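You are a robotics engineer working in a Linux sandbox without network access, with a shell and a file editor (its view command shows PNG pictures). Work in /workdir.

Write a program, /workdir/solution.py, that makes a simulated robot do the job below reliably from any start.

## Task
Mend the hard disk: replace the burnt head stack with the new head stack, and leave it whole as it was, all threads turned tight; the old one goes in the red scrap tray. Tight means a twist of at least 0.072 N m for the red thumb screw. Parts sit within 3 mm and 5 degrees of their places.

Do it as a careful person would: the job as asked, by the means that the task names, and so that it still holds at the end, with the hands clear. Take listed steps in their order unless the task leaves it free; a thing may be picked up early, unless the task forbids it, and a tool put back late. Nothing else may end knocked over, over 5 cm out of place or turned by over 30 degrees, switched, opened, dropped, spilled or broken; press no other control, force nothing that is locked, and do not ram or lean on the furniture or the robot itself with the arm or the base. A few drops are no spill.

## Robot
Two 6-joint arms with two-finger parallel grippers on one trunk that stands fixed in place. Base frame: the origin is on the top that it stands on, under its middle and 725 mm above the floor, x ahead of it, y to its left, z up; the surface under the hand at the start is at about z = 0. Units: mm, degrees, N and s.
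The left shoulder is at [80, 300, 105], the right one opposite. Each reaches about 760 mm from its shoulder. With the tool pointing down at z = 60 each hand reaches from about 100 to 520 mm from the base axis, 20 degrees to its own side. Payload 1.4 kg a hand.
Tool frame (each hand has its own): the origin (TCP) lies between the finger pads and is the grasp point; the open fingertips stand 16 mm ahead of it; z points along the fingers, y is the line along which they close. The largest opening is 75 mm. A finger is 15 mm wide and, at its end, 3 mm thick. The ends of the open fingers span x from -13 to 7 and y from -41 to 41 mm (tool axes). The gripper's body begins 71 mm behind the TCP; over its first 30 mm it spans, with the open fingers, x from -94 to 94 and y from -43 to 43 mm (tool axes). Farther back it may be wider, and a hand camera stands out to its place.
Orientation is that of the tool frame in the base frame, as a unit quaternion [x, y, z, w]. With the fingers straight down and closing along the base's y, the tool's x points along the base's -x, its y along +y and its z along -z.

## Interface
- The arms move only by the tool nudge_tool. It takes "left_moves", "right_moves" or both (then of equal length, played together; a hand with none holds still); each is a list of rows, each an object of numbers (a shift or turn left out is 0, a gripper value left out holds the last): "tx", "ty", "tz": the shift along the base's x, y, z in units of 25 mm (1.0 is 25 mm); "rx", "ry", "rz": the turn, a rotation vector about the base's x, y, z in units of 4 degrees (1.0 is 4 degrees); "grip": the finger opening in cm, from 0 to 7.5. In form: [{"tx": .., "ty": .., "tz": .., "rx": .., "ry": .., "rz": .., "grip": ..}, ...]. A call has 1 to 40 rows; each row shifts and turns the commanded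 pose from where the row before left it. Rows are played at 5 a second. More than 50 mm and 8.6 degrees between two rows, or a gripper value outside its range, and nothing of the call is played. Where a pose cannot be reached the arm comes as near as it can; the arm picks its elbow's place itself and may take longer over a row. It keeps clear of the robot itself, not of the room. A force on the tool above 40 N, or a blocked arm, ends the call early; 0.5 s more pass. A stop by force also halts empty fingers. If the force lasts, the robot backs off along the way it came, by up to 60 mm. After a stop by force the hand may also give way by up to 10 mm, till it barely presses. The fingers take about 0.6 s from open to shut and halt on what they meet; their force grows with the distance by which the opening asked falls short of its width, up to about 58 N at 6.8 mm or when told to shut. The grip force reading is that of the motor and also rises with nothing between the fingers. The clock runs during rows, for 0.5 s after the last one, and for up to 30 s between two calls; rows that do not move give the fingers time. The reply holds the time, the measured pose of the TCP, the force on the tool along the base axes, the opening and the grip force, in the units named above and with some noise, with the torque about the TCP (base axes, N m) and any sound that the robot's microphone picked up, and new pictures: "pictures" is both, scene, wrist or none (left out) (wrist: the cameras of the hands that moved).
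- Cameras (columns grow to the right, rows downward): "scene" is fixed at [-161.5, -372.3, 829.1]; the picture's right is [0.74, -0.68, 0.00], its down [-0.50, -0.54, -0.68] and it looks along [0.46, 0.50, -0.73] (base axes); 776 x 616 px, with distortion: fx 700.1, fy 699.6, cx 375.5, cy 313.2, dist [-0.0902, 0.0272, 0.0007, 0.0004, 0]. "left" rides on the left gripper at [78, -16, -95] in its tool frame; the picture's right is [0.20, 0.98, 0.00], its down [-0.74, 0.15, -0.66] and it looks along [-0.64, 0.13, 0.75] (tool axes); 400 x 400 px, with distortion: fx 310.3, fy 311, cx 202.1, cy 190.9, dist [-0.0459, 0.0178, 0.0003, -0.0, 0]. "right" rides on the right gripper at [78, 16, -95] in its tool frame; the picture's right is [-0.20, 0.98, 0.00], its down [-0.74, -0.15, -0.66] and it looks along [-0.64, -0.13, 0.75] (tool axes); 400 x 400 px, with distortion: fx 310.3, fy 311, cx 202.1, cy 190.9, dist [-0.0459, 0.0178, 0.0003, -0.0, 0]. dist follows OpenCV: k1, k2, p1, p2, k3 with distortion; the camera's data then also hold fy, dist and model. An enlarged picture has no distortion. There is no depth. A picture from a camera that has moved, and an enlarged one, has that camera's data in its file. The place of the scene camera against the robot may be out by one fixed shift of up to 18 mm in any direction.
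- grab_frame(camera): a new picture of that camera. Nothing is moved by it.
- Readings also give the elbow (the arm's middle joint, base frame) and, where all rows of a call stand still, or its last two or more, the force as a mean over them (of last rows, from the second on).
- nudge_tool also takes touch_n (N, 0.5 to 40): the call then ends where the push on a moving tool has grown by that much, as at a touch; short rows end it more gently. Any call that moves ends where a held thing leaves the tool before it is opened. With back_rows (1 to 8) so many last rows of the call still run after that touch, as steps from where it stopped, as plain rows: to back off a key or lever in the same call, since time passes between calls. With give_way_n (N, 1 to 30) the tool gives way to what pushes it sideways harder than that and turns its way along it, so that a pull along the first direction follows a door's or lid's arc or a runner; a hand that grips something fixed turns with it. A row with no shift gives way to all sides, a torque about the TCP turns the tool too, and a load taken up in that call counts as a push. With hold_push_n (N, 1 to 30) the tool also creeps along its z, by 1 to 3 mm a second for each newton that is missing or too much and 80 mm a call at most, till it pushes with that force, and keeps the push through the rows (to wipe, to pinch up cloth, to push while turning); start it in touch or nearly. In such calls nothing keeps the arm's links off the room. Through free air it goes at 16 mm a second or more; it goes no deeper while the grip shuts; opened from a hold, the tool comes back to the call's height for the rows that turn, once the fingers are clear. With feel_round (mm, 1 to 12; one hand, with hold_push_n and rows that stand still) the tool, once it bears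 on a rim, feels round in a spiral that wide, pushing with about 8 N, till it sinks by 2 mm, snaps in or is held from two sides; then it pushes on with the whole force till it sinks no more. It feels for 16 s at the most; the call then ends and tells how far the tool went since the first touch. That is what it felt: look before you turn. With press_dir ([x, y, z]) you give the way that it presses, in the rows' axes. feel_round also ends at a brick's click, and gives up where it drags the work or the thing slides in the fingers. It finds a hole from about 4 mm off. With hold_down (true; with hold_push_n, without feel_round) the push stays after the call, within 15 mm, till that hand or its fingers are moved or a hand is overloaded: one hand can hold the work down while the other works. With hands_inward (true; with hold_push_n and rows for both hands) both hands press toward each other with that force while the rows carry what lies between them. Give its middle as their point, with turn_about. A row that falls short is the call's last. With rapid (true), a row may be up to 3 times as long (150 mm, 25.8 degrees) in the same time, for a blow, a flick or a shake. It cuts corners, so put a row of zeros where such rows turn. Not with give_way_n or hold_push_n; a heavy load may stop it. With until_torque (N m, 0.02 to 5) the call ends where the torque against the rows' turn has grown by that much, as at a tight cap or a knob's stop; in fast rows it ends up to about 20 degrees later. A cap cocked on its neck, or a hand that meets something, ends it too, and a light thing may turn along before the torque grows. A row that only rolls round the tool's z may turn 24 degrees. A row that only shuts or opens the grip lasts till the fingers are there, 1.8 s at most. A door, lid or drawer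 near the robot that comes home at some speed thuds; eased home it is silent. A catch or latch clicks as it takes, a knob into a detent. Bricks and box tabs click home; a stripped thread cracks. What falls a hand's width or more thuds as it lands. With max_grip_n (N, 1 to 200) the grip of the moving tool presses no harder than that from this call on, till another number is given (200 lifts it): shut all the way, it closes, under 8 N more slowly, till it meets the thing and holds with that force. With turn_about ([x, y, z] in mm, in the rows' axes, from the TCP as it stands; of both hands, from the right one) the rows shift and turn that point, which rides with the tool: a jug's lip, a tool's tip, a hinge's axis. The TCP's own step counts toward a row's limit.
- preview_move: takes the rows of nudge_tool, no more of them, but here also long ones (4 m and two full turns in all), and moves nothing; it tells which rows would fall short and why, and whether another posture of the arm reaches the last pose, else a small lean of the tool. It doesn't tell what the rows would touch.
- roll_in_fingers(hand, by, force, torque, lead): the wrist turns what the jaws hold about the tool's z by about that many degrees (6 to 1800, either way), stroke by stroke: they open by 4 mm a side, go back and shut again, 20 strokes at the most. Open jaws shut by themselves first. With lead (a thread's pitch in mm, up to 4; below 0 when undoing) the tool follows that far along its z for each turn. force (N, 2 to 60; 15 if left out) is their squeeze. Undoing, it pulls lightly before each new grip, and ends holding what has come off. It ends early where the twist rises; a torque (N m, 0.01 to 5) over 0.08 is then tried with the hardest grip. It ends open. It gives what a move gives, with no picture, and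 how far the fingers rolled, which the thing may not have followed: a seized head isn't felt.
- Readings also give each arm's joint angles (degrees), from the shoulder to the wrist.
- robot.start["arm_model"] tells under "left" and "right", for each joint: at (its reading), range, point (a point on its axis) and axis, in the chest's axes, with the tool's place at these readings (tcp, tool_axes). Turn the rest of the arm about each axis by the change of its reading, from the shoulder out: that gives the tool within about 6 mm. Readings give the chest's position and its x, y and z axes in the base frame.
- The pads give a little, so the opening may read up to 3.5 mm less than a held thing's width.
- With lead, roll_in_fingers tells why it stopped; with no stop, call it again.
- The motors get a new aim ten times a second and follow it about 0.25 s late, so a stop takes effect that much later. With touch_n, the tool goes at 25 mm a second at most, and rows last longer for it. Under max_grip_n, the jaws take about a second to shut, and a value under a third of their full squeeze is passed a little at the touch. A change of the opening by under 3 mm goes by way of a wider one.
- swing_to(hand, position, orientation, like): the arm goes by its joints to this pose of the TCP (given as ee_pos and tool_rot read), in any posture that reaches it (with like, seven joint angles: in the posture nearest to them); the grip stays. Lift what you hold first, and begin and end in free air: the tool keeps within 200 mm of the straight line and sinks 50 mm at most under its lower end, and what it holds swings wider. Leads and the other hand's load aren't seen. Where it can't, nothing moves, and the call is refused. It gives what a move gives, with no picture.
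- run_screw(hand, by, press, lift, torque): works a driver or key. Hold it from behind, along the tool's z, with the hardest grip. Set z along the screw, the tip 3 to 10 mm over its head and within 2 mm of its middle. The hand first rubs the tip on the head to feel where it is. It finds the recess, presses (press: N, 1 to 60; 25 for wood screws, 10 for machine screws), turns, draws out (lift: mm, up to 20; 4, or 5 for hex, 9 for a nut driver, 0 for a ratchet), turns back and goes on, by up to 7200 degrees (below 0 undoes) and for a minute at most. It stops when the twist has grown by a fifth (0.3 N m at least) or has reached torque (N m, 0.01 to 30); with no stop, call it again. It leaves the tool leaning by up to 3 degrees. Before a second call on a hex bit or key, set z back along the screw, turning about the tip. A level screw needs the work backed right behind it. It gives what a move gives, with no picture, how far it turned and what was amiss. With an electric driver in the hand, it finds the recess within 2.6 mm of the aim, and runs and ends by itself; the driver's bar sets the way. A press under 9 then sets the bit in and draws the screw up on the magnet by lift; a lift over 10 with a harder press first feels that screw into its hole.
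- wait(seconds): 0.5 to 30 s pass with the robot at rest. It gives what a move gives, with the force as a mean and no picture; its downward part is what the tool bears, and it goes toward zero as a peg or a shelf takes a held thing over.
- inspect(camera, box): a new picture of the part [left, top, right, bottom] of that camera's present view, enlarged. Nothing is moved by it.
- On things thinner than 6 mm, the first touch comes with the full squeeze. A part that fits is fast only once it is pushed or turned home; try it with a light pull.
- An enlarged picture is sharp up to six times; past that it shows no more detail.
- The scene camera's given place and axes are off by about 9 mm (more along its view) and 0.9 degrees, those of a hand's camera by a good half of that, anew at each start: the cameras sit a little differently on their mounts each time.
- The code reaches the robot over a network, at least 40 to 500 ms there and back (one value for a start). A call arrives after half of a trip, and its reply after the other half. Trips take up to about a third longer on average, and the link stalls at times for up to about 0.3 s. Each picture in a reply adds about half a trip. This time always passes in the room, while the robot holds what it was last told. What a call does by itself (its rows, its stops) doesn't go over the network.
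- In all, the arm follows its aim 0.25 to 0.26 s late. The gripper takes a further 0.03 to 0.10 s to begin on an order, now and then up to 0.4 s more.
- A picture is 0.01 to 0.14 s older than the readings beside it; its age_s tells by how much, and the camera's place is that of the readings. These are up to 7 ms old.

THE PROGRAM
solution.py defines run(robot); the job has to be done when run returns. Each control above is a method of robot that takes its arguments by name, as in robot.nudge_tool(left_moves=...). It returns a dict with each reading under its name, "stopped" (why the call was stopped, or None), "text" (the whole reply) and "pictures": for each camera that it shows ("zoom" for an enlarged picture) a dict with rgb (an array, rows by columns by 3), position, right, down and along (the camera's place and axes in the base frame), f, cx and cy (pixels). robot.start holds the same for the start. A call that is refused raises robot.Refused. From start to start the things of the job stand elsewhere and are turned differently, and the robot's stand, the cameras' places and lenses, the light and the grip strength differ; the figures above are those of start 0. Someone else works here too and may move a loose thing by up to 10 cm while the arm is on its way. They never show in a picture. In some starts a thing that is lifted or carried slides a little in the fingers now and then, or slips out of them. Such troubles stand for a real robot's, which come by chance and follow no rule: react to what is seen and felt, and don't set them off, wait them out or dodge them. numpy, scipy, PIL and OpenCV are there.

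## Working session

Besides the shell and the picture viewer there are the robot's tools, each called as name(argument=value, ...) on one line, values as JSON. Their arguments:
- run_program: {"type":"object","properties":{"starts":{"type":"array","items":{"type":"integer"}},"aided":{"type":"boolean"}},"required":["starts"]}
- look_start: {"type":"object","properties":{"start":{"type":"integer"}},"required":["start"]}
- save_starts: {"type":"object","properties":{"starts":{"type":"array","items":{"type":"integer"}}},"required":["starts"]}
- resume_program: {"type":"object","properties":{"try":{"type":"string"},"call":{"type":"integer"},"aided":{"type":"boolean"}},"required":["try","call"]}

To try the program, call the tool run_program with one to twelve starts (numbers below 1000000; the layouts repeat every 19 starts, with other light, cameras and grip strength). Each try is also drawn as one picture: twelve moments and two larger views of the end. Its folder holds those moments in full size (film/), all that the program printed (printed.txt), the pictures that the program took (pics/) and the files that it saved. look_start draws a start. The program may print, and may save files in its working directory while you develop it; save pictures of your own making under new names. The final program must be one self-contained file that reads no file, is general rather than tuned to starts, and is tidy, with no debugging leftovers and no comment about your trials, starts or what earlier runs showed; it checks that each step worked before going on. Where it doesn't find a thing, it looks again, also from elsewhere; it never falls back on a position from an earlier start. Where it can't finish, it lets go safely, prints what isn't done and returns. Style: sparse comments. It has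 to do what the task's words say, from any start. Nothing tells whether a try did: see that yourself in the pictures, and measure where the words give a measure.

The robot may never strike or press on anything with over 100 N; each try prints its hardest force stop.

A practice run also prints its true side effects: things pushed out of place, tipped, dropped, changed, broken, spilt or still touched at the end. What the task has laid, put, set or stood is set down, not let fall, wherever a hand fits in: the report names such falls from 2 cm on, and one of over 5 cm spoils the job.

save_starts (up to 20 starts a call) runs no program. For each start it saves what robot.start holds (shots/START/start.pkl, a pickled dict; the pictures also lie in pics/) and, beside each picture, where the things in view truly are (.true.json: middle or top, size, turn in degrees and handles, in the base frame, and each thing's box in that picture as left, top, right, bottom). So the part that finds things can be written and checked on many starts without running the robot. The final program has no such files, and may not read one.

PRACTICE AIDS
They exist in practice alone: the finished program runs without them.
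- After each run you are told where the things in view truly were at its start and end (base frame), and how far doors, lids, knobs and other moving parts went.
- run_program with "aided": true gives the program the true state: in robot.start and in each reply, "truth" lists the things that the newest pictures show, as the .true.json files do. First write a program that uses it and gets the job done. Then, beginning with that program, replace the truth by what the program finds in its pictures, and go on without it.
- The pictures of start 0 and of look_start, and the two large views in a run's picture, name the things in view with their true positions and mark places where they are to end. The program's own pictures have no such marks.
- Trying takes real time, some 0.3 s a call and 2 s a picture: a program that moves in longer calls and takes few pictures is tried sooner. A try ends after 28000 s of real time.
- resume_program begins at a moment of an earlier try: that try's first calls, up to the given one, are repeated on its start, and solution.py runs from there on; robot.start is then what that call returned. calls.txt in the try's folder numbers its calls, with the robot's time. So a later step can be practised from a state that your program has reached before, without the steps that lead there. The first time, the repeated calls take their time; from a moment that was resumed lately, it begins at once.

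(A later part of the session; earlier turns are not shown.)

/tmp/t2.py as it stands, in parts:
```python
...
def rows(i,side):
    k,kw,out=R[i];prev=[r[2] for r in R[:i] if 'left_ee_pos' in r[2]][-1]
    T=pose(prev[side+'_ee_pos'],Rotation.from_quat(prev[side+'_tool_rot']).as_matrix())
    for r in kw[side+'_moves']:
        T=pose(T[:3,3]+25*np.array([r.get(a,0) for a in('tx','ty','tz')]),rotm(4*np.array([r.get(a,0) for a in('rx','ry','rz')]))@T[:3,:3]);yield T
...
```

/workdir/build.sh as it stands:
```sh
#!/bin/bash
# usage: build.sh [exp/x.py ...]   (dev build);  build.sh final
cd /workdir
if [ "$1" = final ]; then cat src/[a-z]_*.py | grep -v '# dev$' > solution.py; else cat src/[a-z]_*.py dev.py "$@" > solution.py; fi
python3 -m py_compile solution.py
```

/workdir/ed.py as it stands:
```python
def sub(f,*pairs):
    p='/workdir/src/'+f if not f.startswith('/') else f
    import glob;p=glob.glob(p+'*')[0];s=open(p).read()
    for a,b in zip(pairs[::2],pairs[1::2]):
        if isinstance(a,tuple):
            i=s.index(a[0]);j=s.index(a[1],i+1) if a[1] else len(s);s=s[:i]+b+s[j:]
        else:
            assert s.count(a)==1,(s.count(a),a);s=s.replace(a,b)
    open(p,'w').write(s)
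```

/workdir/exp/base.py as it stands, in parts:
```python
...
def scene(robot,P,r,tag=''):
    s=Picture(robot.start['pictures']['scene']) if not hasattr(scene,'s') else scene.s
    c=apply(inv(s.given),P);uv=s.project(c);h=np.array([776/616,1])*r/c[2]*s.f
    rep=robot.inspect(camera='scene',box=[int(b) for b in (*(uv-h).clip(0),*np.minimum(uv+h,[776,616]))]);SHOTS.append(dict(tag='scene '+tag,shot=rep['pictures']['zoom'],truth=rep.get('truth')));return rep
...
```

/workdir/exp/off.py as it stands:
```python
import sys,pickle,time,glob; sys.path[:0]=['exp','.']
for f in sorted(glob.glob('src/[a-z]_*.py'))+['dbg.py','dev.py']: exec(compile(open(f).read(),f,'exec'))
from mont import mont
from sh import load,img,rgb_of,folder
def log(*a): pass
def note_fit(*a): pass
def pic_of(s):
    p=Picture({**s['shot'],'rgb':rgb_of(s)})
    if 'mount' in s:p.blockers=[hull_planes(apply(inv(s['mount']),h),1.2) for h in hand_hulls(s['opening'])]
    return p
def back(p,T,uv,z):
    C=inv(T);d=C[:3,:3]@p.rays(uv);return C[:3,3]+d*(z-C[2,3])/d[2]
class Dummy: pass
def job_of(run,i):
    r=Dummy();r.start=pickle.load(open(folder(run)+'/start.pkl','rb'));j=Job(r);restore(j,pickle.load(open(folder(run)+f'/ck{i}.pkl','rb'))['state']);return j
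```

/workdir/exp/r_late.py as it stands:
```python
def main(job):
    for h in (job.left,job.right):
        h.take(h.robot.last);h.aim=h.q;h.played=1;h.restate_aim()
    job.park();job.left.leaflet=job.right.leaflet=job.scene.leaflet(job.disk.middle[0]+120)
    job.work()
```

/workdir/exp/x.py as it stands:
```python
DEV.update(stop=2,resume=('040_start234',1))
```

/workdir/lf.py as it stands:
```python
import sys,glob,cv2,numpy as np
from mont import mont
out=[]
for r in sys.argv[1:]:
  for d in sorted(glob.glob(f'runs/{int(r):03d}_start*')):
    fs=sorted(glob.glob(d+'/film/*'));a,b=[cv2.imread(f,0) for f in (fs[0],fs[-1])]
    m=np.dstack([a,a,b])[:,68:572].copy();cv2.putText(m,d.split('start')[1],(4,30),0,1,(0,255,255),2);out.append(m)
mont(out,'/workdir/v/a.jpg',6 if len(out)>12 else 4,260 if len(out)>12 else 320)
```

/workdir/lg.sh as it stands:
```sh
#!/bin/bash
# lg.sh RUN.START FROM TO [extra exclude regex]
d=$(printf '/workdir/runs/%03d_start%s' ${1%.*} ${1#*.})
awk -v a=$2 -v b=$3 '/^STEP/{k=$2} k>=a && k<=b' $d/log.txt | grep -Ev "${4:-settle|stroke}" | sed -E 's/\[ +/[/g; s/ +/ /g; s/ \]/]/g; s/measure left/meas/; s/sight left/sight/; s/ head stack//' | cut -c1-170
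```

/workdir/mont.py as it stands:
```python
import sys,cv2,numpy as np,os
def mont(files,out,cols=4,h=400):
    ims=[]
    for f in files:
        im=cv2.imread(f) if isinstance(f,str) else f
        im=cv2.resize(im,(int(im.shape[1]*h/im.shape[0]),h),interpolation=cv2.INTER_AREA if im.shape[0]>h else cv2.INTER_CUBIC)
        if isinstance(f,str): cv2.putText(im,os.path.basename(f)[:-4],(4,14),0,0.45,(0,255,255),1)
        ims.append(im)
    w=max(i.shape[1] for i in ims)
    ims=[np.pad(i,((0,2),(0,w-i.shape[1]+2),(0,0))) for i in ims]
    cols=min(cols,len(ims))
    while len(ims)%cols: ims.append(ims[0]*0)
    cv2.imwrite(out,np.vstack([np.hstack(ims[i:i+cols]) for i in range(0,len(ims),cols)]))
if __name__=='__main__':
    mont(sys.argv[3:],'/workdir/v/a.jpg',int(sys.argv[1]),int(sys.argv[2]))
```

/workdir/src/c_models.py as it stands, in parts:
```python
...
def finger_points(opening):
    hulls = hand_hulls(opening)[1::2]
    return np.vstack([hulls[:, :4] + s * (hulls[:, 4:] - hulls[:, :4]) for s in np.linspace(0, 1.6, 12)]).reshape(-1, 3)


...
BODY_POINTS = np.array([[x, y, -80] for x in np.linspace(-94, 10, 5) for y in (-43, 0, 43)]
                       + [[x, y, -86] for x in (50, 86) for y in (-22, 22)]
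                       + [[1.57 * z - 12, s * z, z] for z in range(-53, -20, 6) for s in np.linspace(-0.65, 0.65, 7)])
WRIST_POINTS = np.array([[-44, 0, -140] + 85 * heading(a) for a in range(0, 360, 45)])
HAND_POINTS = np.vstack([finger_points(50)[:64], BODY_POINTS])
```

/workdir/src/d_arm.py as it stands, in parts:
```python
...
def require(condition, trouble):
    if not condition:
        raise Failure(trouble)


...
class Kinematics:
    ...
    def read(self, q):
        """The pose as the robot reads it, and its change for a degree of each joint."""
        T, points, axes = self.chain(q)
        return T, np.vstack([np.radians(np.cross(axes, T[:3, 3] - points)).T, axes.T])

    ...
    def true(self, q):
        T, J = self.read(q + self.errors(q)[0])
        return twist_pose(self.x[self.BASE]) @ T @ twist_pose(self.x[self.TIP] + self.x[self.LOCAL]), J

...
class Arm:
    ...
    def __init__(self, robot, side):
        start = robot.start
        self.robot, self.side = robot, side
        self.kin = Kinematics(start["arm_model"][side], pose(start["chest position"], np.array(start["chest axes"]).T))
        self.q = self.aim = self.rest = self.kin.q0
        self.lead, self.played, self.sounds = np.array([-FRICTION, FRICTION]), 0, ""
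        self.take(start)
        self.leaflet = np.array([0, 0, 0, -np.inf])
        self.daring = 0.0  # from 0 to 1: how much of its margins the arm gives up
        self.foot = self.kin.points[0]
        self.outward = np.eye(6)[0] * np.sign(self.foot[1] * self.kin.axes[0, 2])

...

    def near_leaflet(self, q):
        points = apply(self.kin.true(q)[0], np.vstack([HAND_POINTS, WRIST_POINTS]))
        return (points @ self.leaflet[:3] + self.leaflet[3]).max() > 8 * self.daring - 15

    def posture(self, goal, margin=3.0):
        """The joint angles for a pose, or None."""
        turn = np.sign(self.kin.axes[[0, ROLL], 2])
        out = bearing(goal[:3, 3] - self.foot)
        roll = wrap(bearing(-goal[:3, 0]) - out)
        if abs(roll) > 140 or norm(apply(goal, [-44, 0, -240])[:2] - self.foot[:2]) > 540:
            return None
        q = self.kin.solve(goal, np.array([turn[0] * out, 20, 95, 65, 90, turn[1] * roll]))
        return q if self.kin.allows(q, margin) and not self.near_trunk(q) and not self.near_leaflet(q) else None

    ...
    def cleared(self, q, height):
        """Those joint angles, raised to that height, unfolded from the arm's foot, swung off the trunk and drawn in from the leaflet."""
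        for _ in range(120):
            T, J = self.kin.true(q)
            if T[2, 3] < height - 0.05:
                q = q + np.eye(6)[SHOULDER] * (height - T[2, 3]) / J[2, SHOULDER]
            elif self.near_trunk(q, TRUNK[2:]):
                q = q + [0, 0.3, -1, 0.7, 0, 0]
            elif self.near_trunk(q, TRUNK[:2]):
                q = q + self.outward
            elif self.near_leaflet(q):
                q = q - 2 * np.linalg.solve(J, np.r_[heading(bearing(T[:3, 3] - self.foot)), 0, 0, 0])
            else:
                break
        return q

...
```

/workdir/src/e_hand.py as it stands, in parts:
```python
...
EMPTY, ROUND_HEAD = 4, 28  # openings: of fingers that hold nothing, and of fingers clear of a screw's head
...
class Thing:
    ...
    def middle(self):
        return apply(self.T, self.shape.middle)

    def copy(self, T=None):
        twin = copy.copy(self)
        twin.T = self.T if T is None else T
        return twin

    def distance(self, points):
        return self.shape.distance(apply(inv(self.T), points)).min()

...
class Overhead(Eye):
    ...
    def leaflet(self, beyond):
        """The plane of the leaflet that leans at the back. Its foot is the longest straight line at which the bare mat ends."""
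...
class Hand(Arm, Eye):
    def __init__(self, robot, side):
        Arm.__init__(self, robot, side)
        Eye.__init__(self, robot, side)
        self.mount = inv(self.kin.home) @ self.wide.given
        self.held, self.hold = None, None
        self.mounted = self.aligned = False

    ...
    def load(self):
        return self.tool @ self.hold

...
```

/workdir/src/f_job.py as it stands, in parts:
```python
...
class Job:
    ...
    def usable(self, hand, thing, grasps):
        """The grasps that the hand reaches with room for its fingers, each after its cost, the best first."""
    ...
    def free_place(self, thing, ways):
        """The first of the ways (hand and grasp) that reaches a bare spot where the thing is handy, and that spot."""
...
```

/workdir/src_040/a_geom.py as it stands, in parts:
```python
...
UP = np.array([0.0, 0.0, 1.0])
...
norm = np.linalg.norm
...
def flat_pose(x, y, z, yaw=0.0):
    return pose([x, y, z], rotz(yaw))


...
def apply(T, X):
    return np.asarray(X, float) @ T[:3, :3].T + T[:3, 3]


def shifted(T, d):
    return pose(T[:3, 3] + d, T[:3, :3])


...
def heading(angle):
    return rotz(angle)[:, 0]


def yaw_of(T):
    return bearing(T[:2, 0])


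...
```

resume_program(try="040_start234", call=54)

```text
start 234: the program ran to its end; ended at 194 s after 54 calls; force stops 0; side effects: none; picture: runs/044_start234/film.png
truly, at the start (base frame, mm): new head stack middle [290.0, -95.0, 7.0], turned 11.0 degrees; hard disk cover middle [210.0, 0.0, 32.0], turned -90.0 degrees; red thumb screw middle [144.0, 44.0, 34.0], turned -90.0 degrees; red thumb screw middle [276.0, 43.0, 34.0], turned -90.0 degrees; red thumb screw middle [144.0, -43.0, 34.0], turned -90.0 degrees; red thumb screw middle [276.0, -44.0, 34.0], turned -90.0 degrees; red scrap tray top [345.0, 160.0, 4.0], turned -90.0 degrees; slim laptop drive middle [365.0, -350.0, 23.0], turned -90.0 degrees; red scrap tray middle [345.0, 160.0, 12.0], turned -90.0 degrees; yellow shock pad middle [360.0, -445.0, 3.0], turned -96.0 degrees; screw holder middle [240.0, 165.0, 6.0], turned -90.0 degrees; orange sealing frame middle [202.0, -355.0, 7.0], turned -88.0 degrees; bridge board middle [340.0, -520.0, 8.0], turned -85.0 degrees; portable drive leaflet middle [534.0, -520.0, 133.0], turned -90.0 degrees; hard disk leaflet middle [517.0, 25.0, 133.0], turned -90.0 degrees; head stack stand middle [158.0, 165.0, 12.0], turned -90.0 degrees
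truly, at the end (base frame, mm): new head stack middle [186.0, -94.0, 7.0], turned 0.0 degrees; hard disk cover middle [210.0, 0.0, 32.0], turned -90.0 degrees; red thumb screw middle [144.0, 44.0, 34.0], turned -90.0 degrees; red thumb screw middle [276.0, 43.0, 34.0], turned -90.0 degrees; red thumb screw middle [144.0, -43.0, 34.0], turned -90.0 degrees; red scrap tray top [345.0, 160.0, 4.0], turned -90.0 degrees; bridge board middle [340.0, -520.0, 8.0], turned -85.0 degrees; hard disk body middle [210.0, 0.0, 17.0], turned -90.0 degrees; rugged case shell middle [210.0, -520.0, 23.0], turned -90.0 degrees; yellow shock pad middle [360.0, -445.0, 3.0], turned -96.0 degrees; rugged case lid middle [202.0, -685.0, 6.0], turned -92.0 degrees; slim laptop drive middle [365.0, -350.0, 23.0], turned -90.0 degrees; portable drive leaflet middle [534.0, -520.0, 133.0], turned -90.0 degrees; orange sealing frame middle [202.0, -355.0, 7.0], turned -88.0 degrees; head stack stand middle [158.0, 165.0, 12.0], turned -90.0 degrees; screw holder middle [240.0, 165.0, 6.0], turned -90.0 degrees
```

```bash
cd /workdir && ./lg.sh 44.234 0 2 'settle|sight|spot|mount|rest'; python3 lf.py 43 44
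```

```text
leaflet 90 -3.0 428 #0
STEP 1 lay the new ready calls 28 clock None #0
 meas new 0.3 49 [-12.1 12.42 30.86 -29.92 -11.9 -24.15] #1
 meas new 0.38 42 [-8.37 -3.69 0.32 -0.47 0.83 -14.08] #3
 meas new 0.42 27 [0.15 3.37 -1.26 2.68 5.29 4.53] #4
 meas new 0.38 66 [3.22 3.7 -7.1 10.86 17.52 2.13] #5
 measure scene new 0.96 199 [-1.33 -1.31 -1.58 0.28 0.04 -0.09] #12
 meas new 0.85 171 [0.73 -4.25 1.41 -0.6 -0.5 -0.42] #13
ways 28 [0.38, 0.5, 0.52, 0.55, 0.65] #13
place right [0. 0. 12. 18.82 -0. 179.01] to [195. -90.] 159.49 0.0 #14
 measure right new 0.94 191 [1.39 4.66 -1.03 0.18 -0.29 0.3] #18
 measure right new 0.94 187 [-0.29 0.95 -0.15 0.14 -0.09 -0.08] #19
 measure right new 0.92 178 [0.4 -0.23 0.38 0.1 -0.04 -0.06] #20
 close new 15.0 13.8 39.2 [0.38 0.32 11.99] #20
 hold new 0.97 118 [0.04 0.22 0.11 0.06 0.02 0.03] 13.8 #21
 hold new 0.96 116 [-0. 0.05 0.01 0.08 0.04 -0.02] 13.8 #22
 down [-0.32 0.64 0.66] #22
 measure right new 0.96 194 [-0.19 -0.38 0.22 0.06 0.07 0.07] #23
 meas new 0.93 184 [-0.67 -1.73 -0.76 0.26 -0.22 0.38] #24
STEP 2 find the screw holder calls 79 clock None #24
END clock None cpu 8.2 #24
```

View /workdir/v/a.jpg

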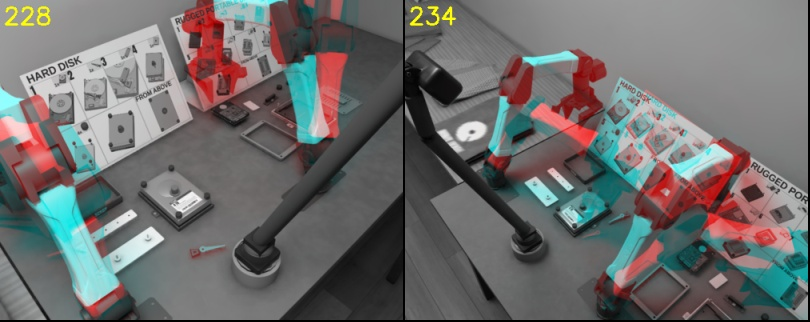

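```bash
cd /workdir && python3 - <<'E'
from ed import sub
sub('e_','require(-4 < self.opening - width < 1.5,','require(max(EMPTY, width - 5.2) < self.opening < width + 1.5,')
E
echo "DEV.update(stop=2,resume=('040_start228',1))" > exp/x.py && ./build.sh exp/x.py exp/r_late.py
```

```text
(no output)
```

resume_program(try="040_start228", call=60)

```text
start 228: the program ran to its end; ended at 241 s after 53 calls; force stops 0; side effects: none; picture: runs/045_start228/film.png
truly, at the start (base frame, mm): new head stack middle [102.0, 44.0, 7.0], turned 82.0 degrees; hard disk cover middle [260.0, 0.0, 32.0], turned -90.0 degrees; red thumb screw middle [194.0, 44.0, 34.0], turned -90.0 degrees; red thumb screw middle [326.0, 43.0, 34.0], turned -90.0 degrees; red thumb screw middle [194.0, -43.0, 34.0], turned -90.0 degrees; red thumb screw middle [326.0, -44.0, 34.0], turned -90.0 degrees; red scrap tray top [395.0, 160.0, 4.0], turned -90.0 degrees; slim laptop drive middle [415.0, -350.0, 23.0], turned -90.0 degrees; drive rest middle [415.0, -350.0, 9.0], turned -90.0 degrees; red scrap tray middle [395.0, 160.0, 12.0], turned -90.0 degrees; yellow shock pad middle [410.0, -445.0, 3.0], turned -96.0 degrees; orange sealing frame middle [252.0, -355.0, 7.0], turned -88.0 degrees; screw holder middle [290.0, 165.0, 6.0], turned -90.0 degrees; head stack stand middle [208.0, 165.0, 12.0], turned -90.0 degrees; bridge board middle [390.0, -520.0, 8.0], turned -85.0 degrees; rugged case shell middle [260.0, -520.0, 23.0], turned -90.0 degrees
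truly, at the end (base frame, mm): new head stack middle [301.0, 281.0, 7.0], turned -90.0 degrees; hard disk cover middle [260.0, 0.0, 32.0], turned -90.0 degrees; red thumb screw middle [194.0, 44.0, 34.0], turned -90.0 degrees; red thumb screw middle [326.0, 43.0, 34.0], turned -90.0 degrees; red thumb screw middle [194.0, -43.0, 34.0], turned -90.0 degrees; red thumb screw middle [326.0, -44.0, 34.0], turned -90.0 degrees; rugged case shell middle [260.0, -520.0, 23.0], turned -90.0 degrees; screw holder middle [290.0, 165.0, 6.0], turned -90.0 degrees; bridge board middle [390.0, -520.0, 8.0], turned -85.0 degrees; red scrap tray middle [395.0, 160.0, 12.0], turned -90.0 degrees; head stack stand middle [208.0, 165.0, 12.0], turned -90.0 degrees; yellow shock pad middle [410.0, -445.0, 3.0], turned -96.0 degrees; rugged case lid middle [252.0, -685.0, 6.0], turned -92.0 degrees; orange sealing frame middle [252.0, -355.0, 7.0], turned -88.0 degrees; slim laptop drive middle [415.0, -350.0, 23.0], turned -90.0 degrees; drive rest middle [415.0, -350.0, 9.0], turned -90.0 degrees
Trouble in the step 'lay the new head stack ready': no hand can move the new head stack to a free spot.
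Trouble in the step 'lay the new head stack ready': no hand can move the new head stack to a free spot.
```

```bash
cd /workdir && ./lg.sh 45.228 0 2 'settle|sight|spot|mount|rest|meas'; echo "DEV.update(stop=15,resume=('040_start229',14))" > exp/x.py && ./build.sh exp/x.py
```

```text
leaflet 107 2.5 474 #0
STEP 1 lay the new ready calls 30 clock None #0
ways 0 [] #3
ways 0 [] #5
ways 8 [0.96, 1.11, 1.17, 1.23, 1.44] #7
place left [20. 0. 12. -13.79 -23.88 2.93] to [300. 270.] 69.3 0.0 #8
 close new 11.0 6.8 39.3 [19.79 -0.18 11.28] #11
 hold new 0.88 146 [-0.12 -1.59 1.09 -11.38 3.85 -2.93] 6.8 #12
 hold new 0.85 140 [0.05 -0.08 -0.07 -0.18 0.06 0.1] 6.5 #13
 down [0.63 -0.28 1.73] #13
STEP 2 find the screw holder calls 80 clock None #15
END clock None cpu 7.17 #15
```

resume_program(try="040_start229", call=625)

```text
start 229: the program ran to its end; ended at 1440 s after 84 calls; force stops 0; side effects: none; picture: runs/046_start229/film.png
truly, at the start (base frame, mm): new head stack middle [314.0, 104.0, 7.0], turned -176.0 degrees; hard disk cover middle [310.0, 0.0, 32.0], turned -90.0 degrees; red thumb screw middle [244.0, 44.0, 34.0], turned -90.0 degrees; red thumb screw middle [376.0, 43.0, 34.0], turned -90.0 degrees; red thumb screw middle [244.0, -43.0, 34.0], turned -90.0 degrees; red thumb screw middle [376.0, -44.0, 34.0], turned -90.0 degrees; red scrap tray top [445.0, 160.0, 4.0], turned -90.0 degrees; slim laptop drive middle [465.0, -350.0, 23.0], turned -90.0 degrees; orange sealing frame middle [302.0, -355.0, 7.0], turned -88.0 degrees; screw holder middle [340.0, 165.0, 6.0], turned -90.0 degrees; red scrap tray middle [445.0, 160.0, 12.0], turned -90.0 degrees; yellow shock pad middle [460.0, -445.0, 3.0], turned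 -96.0 degrees; head stack stand middle [258.0, 165.0, 12.0], turned -90.0 degrees; bridge board middle [440.0, -520.0, 8.0], turned -85.0 degrees; hard disk leaflet middle [629.0, 80.0, 133.0], turned -90.0 degrees; hard disk body middle [310.0, 0.0, 17.0], turned -90.0 degrees
truly, at the end (base frame, mm): hard disk cover middle [310.0, 1.0, 32.0], turned -90.0 degrees; red thumb screw middle [244.0, 44.0, 34.0], turned -13.0 degrees; red thumb screw middle [339.0, 214.0, 15.0], turned 53.0 degrees; red thumb screw middle [340.0, 182.0, 15.0], turned 68.0 degrees; red thumb screw middle [376.0, -43.0, 34.0], turned 65.0 degrees; burnt head stack middle [442.0, 158.0, 11.0], turned -69.0 degrees; red scrap tray top [445.0, 160.0, 4.0], turned -90.0 degrees; hard disk body middle [310.0, 0.0, 17.0], turned -90.0 degrees; rugged case shell middle [310.0, -520.0, 23.0], turned -90.0 degrees; bridge board middle [440.0, -520.0, 8.0], turned -85.0 degrees; orange sealing frame middle [302.0, -355.0, 7.0], turned -88.0 degrees; yellow shock pad middle [460.0, -445.0, 3.0], turned -96.0 degrees; rugged case lid middle [302.0, -685.0, 6.0], turned -92.0 degrees; screw holder middle [339.0, 167.0, 6.0], turned -90.0 degrees; red scrap tray middle [445.0, 160.0, 12.0], turned -90.0 degrees; head stack stand middle [258.0, 165.0, 12.0], turned -90.0 degrees
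```

```bash
cd /workdir && ./lg.sh 46.229 14 15 'settle|spot|mount|rest|stroke'
```

```text
STEP 14 fit and tighten screw 2 calls 625 clock 1238.5 #-1
 span (np.int64(-85), np.int64(85)) #-1
 meas screw 2 0.74 118 [-0.88 1.13 1.54 -0.03 -0.25 -0.] #0
 meas screw 2 0.87 138 [-0.12 0.06 -0.79 0.03 0.12 0.] #1
 meas screw 2 0.91 144 [0.16 1.03 0.41 0.09 -0.01 -0.] #2
 meas screw 2 0.9 143 [-0.43 -0.34 -0.1 0.16 0. 0.] #3
 close screw 2 14.5 13.6 27.8 [-0.09 -0.37 16.87] #3
 hold screw 2 0.88 109 [0.51 -0.48 0.09 0.1 -0.23 -0.06] 13.6 #4
 hold screw 2 0.83 102 [0.08 -0.06 -0.18 -0.24 0.2 0.12] 13.6 #5
 sight 0.84 141 [0.93 0.48 0.49 -0.03 -0.02 -0.06] #6
 hold screw 2 0.87 108 [0.11 -0.05 -0.07 -0.19 -0.11 0.1] 13.6 #7
 sight 0.91 136 [-0.52 -0.31 -0.16 -0.16 0.07 -0.08] #8
 peck [0. 0. 0.] [0.22 -0.07 -0.02 -0.13 0.25 0.31] -4.72 #8
 hold screw 2 0.86 107 [-0.02 -0.03 0.07 -0.05 -0.28 0.02] 13.6 #9
 home [0.45 0. 0.09 -0.17 -0.12 0.24] #9
 sight 0.95 129 [0.61 0.05 0.55 -0.23 0.04 -0.18] #10
 meas screw 2 0.86 137 [-0.01 0.08 -0.74 0.04 -0.06 -0.] #11
 rise screw 2 [-0.01 0.08 2.28] 3.02 #11
 sight 0.95 127 [1.24 0.62 0.96 -0.17 -0.09 0.03] #12
 meas screw 2 0.87 139 [0.08 0.15 -0.43 0.08 0.1 -0.] #13
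 rise screw 2 [0.08 0.15 -0.3] 0.13 #13
 twist 23 [1.2 1.31 1.28 1.82 0.58 0.79] #13
STEP 15 fit and tighten screw 3 calls 709 clock 1440.4 #13
END clock 1440.4 cpu 6.81 #13
```

```bash
cd /workdir && python3 - <<'E'
from ed import sub
sub('c_',('WRIST_POINTS = ',None),'''HAND_POINTS = np.vstack([finger_points(50)[:64], BODY_POINTS])
FRONT_POINTS = np.vstack([finger_points(20), BODY_POINTS, [[-44, 0, -140] + 85 * heading(a) for a in range(0, 360, 45)]])


''')
sub('d_',('    def near_leaflet','    def posture'),'''    def near_leaflet(self, q, load=()):
        points = apply(self.kin.true(q)[0], np.vstack([FRONT_POINTS, *load]))
        return (points @ self.leaflet[:3] + self.leaflet[3]).max() > 10 * self.daring - 15

''','''        for _ in range(120):
''','''        load = [apply(self.hold, corners) for corners in self.held.shape.corners] if self.held else ()
        for _ in range(120):
''','elif self.near_leaflet(q):','elif self.near_leaflet(q, load):',
'''        self.leaflet = np.array([0, 0, 0, -np.inf])
''','''        self.held, self.hold, self.leaflet = None, None, np.array([0, 0, 0, -np.inf])
''')
sub('e_','''        self.held, self.hold = None, None
''','')
E
cat > exp/t_moved.py <<'E'
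exec(open('exp/off.py').read())
for d in (sorted(glob.glob('runs/040_*'))+sorted(glob.glob('runs/036_*'))[5:])[int(sys.argv[1])::2]:
  r=d[5:];n=int(r.split('start')[1]);S=load(r)['shots'];w=[s for s in S if s['side']=='scene' and s['shot']['f']<780]
  for ck,name in ((1,'new'),(10,'new'),(11,'magnet'),(12,'cover')):
    if not os.path.exists(f'{d}/ck{ck}.pkl'):continue
    job=job_of(r,ck);job.park=lambda:None;pic=pic_of(w[0]);job.scene.picture=lambda:pic
    pl=job.left.leaflet=job.right.leaflet=job.scene.leaflet(job.disk.middle[0]+120);job.left.daring=job.right.daring=1
    th=getattr(job,name);T0=th.T.copy();T0=flat_pose(*T0[:2,3],0,yaw_of(T0));row='';bad=[]
    for rr in (60,100):
      row+=' | '
      for a in range(0,360,30):
        th.T=shifted(T0,rr*heading(a));P=apply(th.T,th.shape.rows[:,:3])*[1,1,0]+UP*3
        if (P@pl[:3]+pl[3]).max()>-8 or norm(P[:,:2],axis=1).min()<55 or norm(abs(P[:,:2])-[60,300],axis=1).min()<60 or any(o.distance(P)<8 for o in job.things if o is not th and o.T is not None and not o.host): row+='_';continue
        f=job.usable(job.left,th,th.fitting)
        if f and f[0][0]<1.35: row+='f';continue
        ways=sorted(((c+.3*(h is job.right),h,g) for h in(job.left,job.right) for c,g in job.usable(h,th,th.moving)),key=lambda w:w[0])
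        if not ways: row+='X';bad.append(th.middle[:2].round().tolist());continue
        try: row+=job.free_place(th,[w[1:] for w in ways[:8]])[0].side[0]
        except Failure: row+='P';bad.append(th.middle[:2].round().tolist())
    print(n,n%19,ck,name,T0[:2,3].round(),row,bad,flush=True)
E
export OMP_NUM_THREADS=1; (timeout 570 python3 exp/t_moved.py 0 > /tmp/m0 2>&1 &); timeout 570 python3 exp/t_moved.py 1 > /tmp/m1 2>&1; cat /tmp/m0 /tmp/m1
```

```text
224 15 1 new [ 320. -137.]  | rlf__flllrrr | rrf___llrrrr []
224 15 10 new [152.  88.]  | ___fffllff__ | ___flll_ff__ []
224 15 11 magnet [346. -89.]  | fff______frr | rff______rrr []
224 15 12 cover [ 224. -134.]  | ff___fffffff | f_____fr_rrr []
226 17 1 new [127. 188.]  | ___XXXlff___ | __l___lll___ [[135.0, 257.0], [105.0, 249.0], [83.0, 227.0]]
226 17 10 new [226. 135.]  | ___f________ | ___f________ []
226 17 11 magnet [346. -90.]  | fff______frr | _ff______rrr []
226 17 12 cover [ 225. -136.]  | ff___fffffff | f_____fr_rrr []
228 0 1 new [102.  47.]  | __lll___rll_ | __fll___Xl__ [[46.0, -51.0]]
230 2 1 new [98. 69.]  | _________rf_ | _____f______ []
230 2 10 new [198. 102.]  | __ff___ff___ | __ff___lf___ []
230 2 11 magnet [240.  91.]  | ___ffff_____ | ___ff__f____ []
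230 2 12 cover [ 257. -151.]  | ff___fffffrf | f_____frrrrr []
232 4 1 new [113.  99.]  | ffffffllllff | __fflfl__lf_ []
232 4 10 new [196. 104.]  | ___fffff____ | ___ffffff___ []
232 4 11 magnet [194.  45.]  | ___fffffff__ | ___fffffff__ []
232 4 12 cover [299. -75.]  | ff___fffffff | f_____fffrrr []
234 6 1 new [298. -87.]  | ll____flllll | _lf___fllrrr []
234 6 10 new [199. -89.]  | ___________l | __________ll []
234 6 11 magnet [269. -90.]  | ff____f_ffff | fff_____ffff []
234 6 12 cover [ 119. -134.]  | f_____flXrrf | f_____l___rf [[89.0, -186.0]]
217 8 1 new [316. 315.]  | ___f________ | __ffff______ []
217 8 10 new [196. 134.]  | ___fffff____ | ___fllfl____ []
217 8 11 magnet [180.  75.]  | ___ffffffff_ | ___fffffff__ []
217 8 12 cover [314. -45.]  | ff___fffffff | f_____ffffrf []
219 10 1 new [416. -59.]  | ___ff__frr__ | ___f___lrr__ []
219 10 10 new [162. 104.]  | ___flfffff__ | f__llllrff__ []
219 10 11 magnet [150. -74.]  | f__fffff____ | f__ff_lfl___ []
219 10 12 cover [ 211. -149.]  | ff___ffrrfff | f_____l__rrr []
225 16 1 new [139.  27.]  | lffffflfffff | __ffff__lfff []
225 16 10 new [139.  23.]  | fffffflfffff | ___ffl__lff_ []
225 16 11 magnet [195.  90.]  | ___fffffff__ | ___fffffff__ []
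225 16 12 cover [315. -89.]  | ff___fffffff | r_____fffrrr []
227 18 1 new [119.  99.]  | ___ffff__f__ | ___llff__ff_ []
227 18 10 new [118.  95.]  | ___ffff__f__ | ___flff__f__ []
227 18 11 magnet [ 197. -104.]  | f____fffffff | f___ffffffff []
227 18 12 cover [255. -29.]  | f_____ffffff | f_____ffffff []
229 1 1 new [300. 101.]  | ____________ | ____________ []
229 1 10 new [196. 118.]  | ___fffffff__ | ___fflflf___ []
229 1 11 magnet [193.  -0.]  | ___fffffl___ | ___ffflfl___ []
229 1 12 cover [ 239. -134.]  | _____fffffrf | _____fffrrrr []
231 3 1 new [273. -55.]  | lf__ffffllll | lf___fffllll []
231 3 10 new [274. -55.]  | ____f_____ll | lf________ll []
231 3 11 magnet [285.   0.]  | ff___f___fff | f_________ff []
231 3 12 cover [210. -90.]  | ff___fffffrl | l_____fffrrr []
233 5 1 new [110.   9.]  | llllll__llll | __lllX__llll [[33.0, 51.0]]
233 5 10 new [195. 104.]  | ___fffff____ | ___ffflff___ []
233 5 11 magnet [195.  45.]  | ___fffffff__ | ___fffffff__ []
233 5 12 cover [315. -91.]  | ff___fffffff | r_____fffrrr []
235 7 1 new [288. 144.]  | ____________ | ____________ []
235 7 10 new [149.  92.]  | ___fffllff__ | ___flfl_ff__ []
235 7 11 magnet [211. -75.]  | f____fffffff | f___lfffffff []
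235 7 12 cover [300. 330.]  | fffffff____f | _ffffff_____ []
218 9 1 new [307. 165.]  | ____________ | ______f_____ []
218 9 10 new [308. 167.]  | ____________ | ______f_____ []
218 9 11 magnet [193.  45.]  | ___fffffff__ | ___ffflfff__ []
218 9 12 cover [ 314. -105.]  | ff___fffffff | f_____fffrrr []
220 11 1 new [396. 236.]  | f___________ | llff_f__f___ []
220 11 10 new [197. 133.]  | ___fffff____ | ___fllflf___ []
220 11 11 magnet [195.  46.]  | ___fffffff__ | ___ffflfff__ []
220 11 12 cover [ 315. -105.]  | ff___fffffff | f_____fffrrr []
222 13 1 new [ 358. -135.]  | rrlf_ffllrrr | _rl___llrrrr []
222 13 10 new [150. 104.]  | ___fffllff__ | ___fllllff__ []
222 13 11 magnet [345. -89.]  | fff______fll | rff______rrr []
222 13 12 cover [ 225. -134.]  | f_____ffffff | f_____fr_rrr []
```

```bash
cd /workdir && pkill -f t_moved; ./build.sh && rm -rf src_047 && cp -r src src_047; df -h . | tail -1
```

```text
/dev/vda        252G  8.1G   74G  10% /
```

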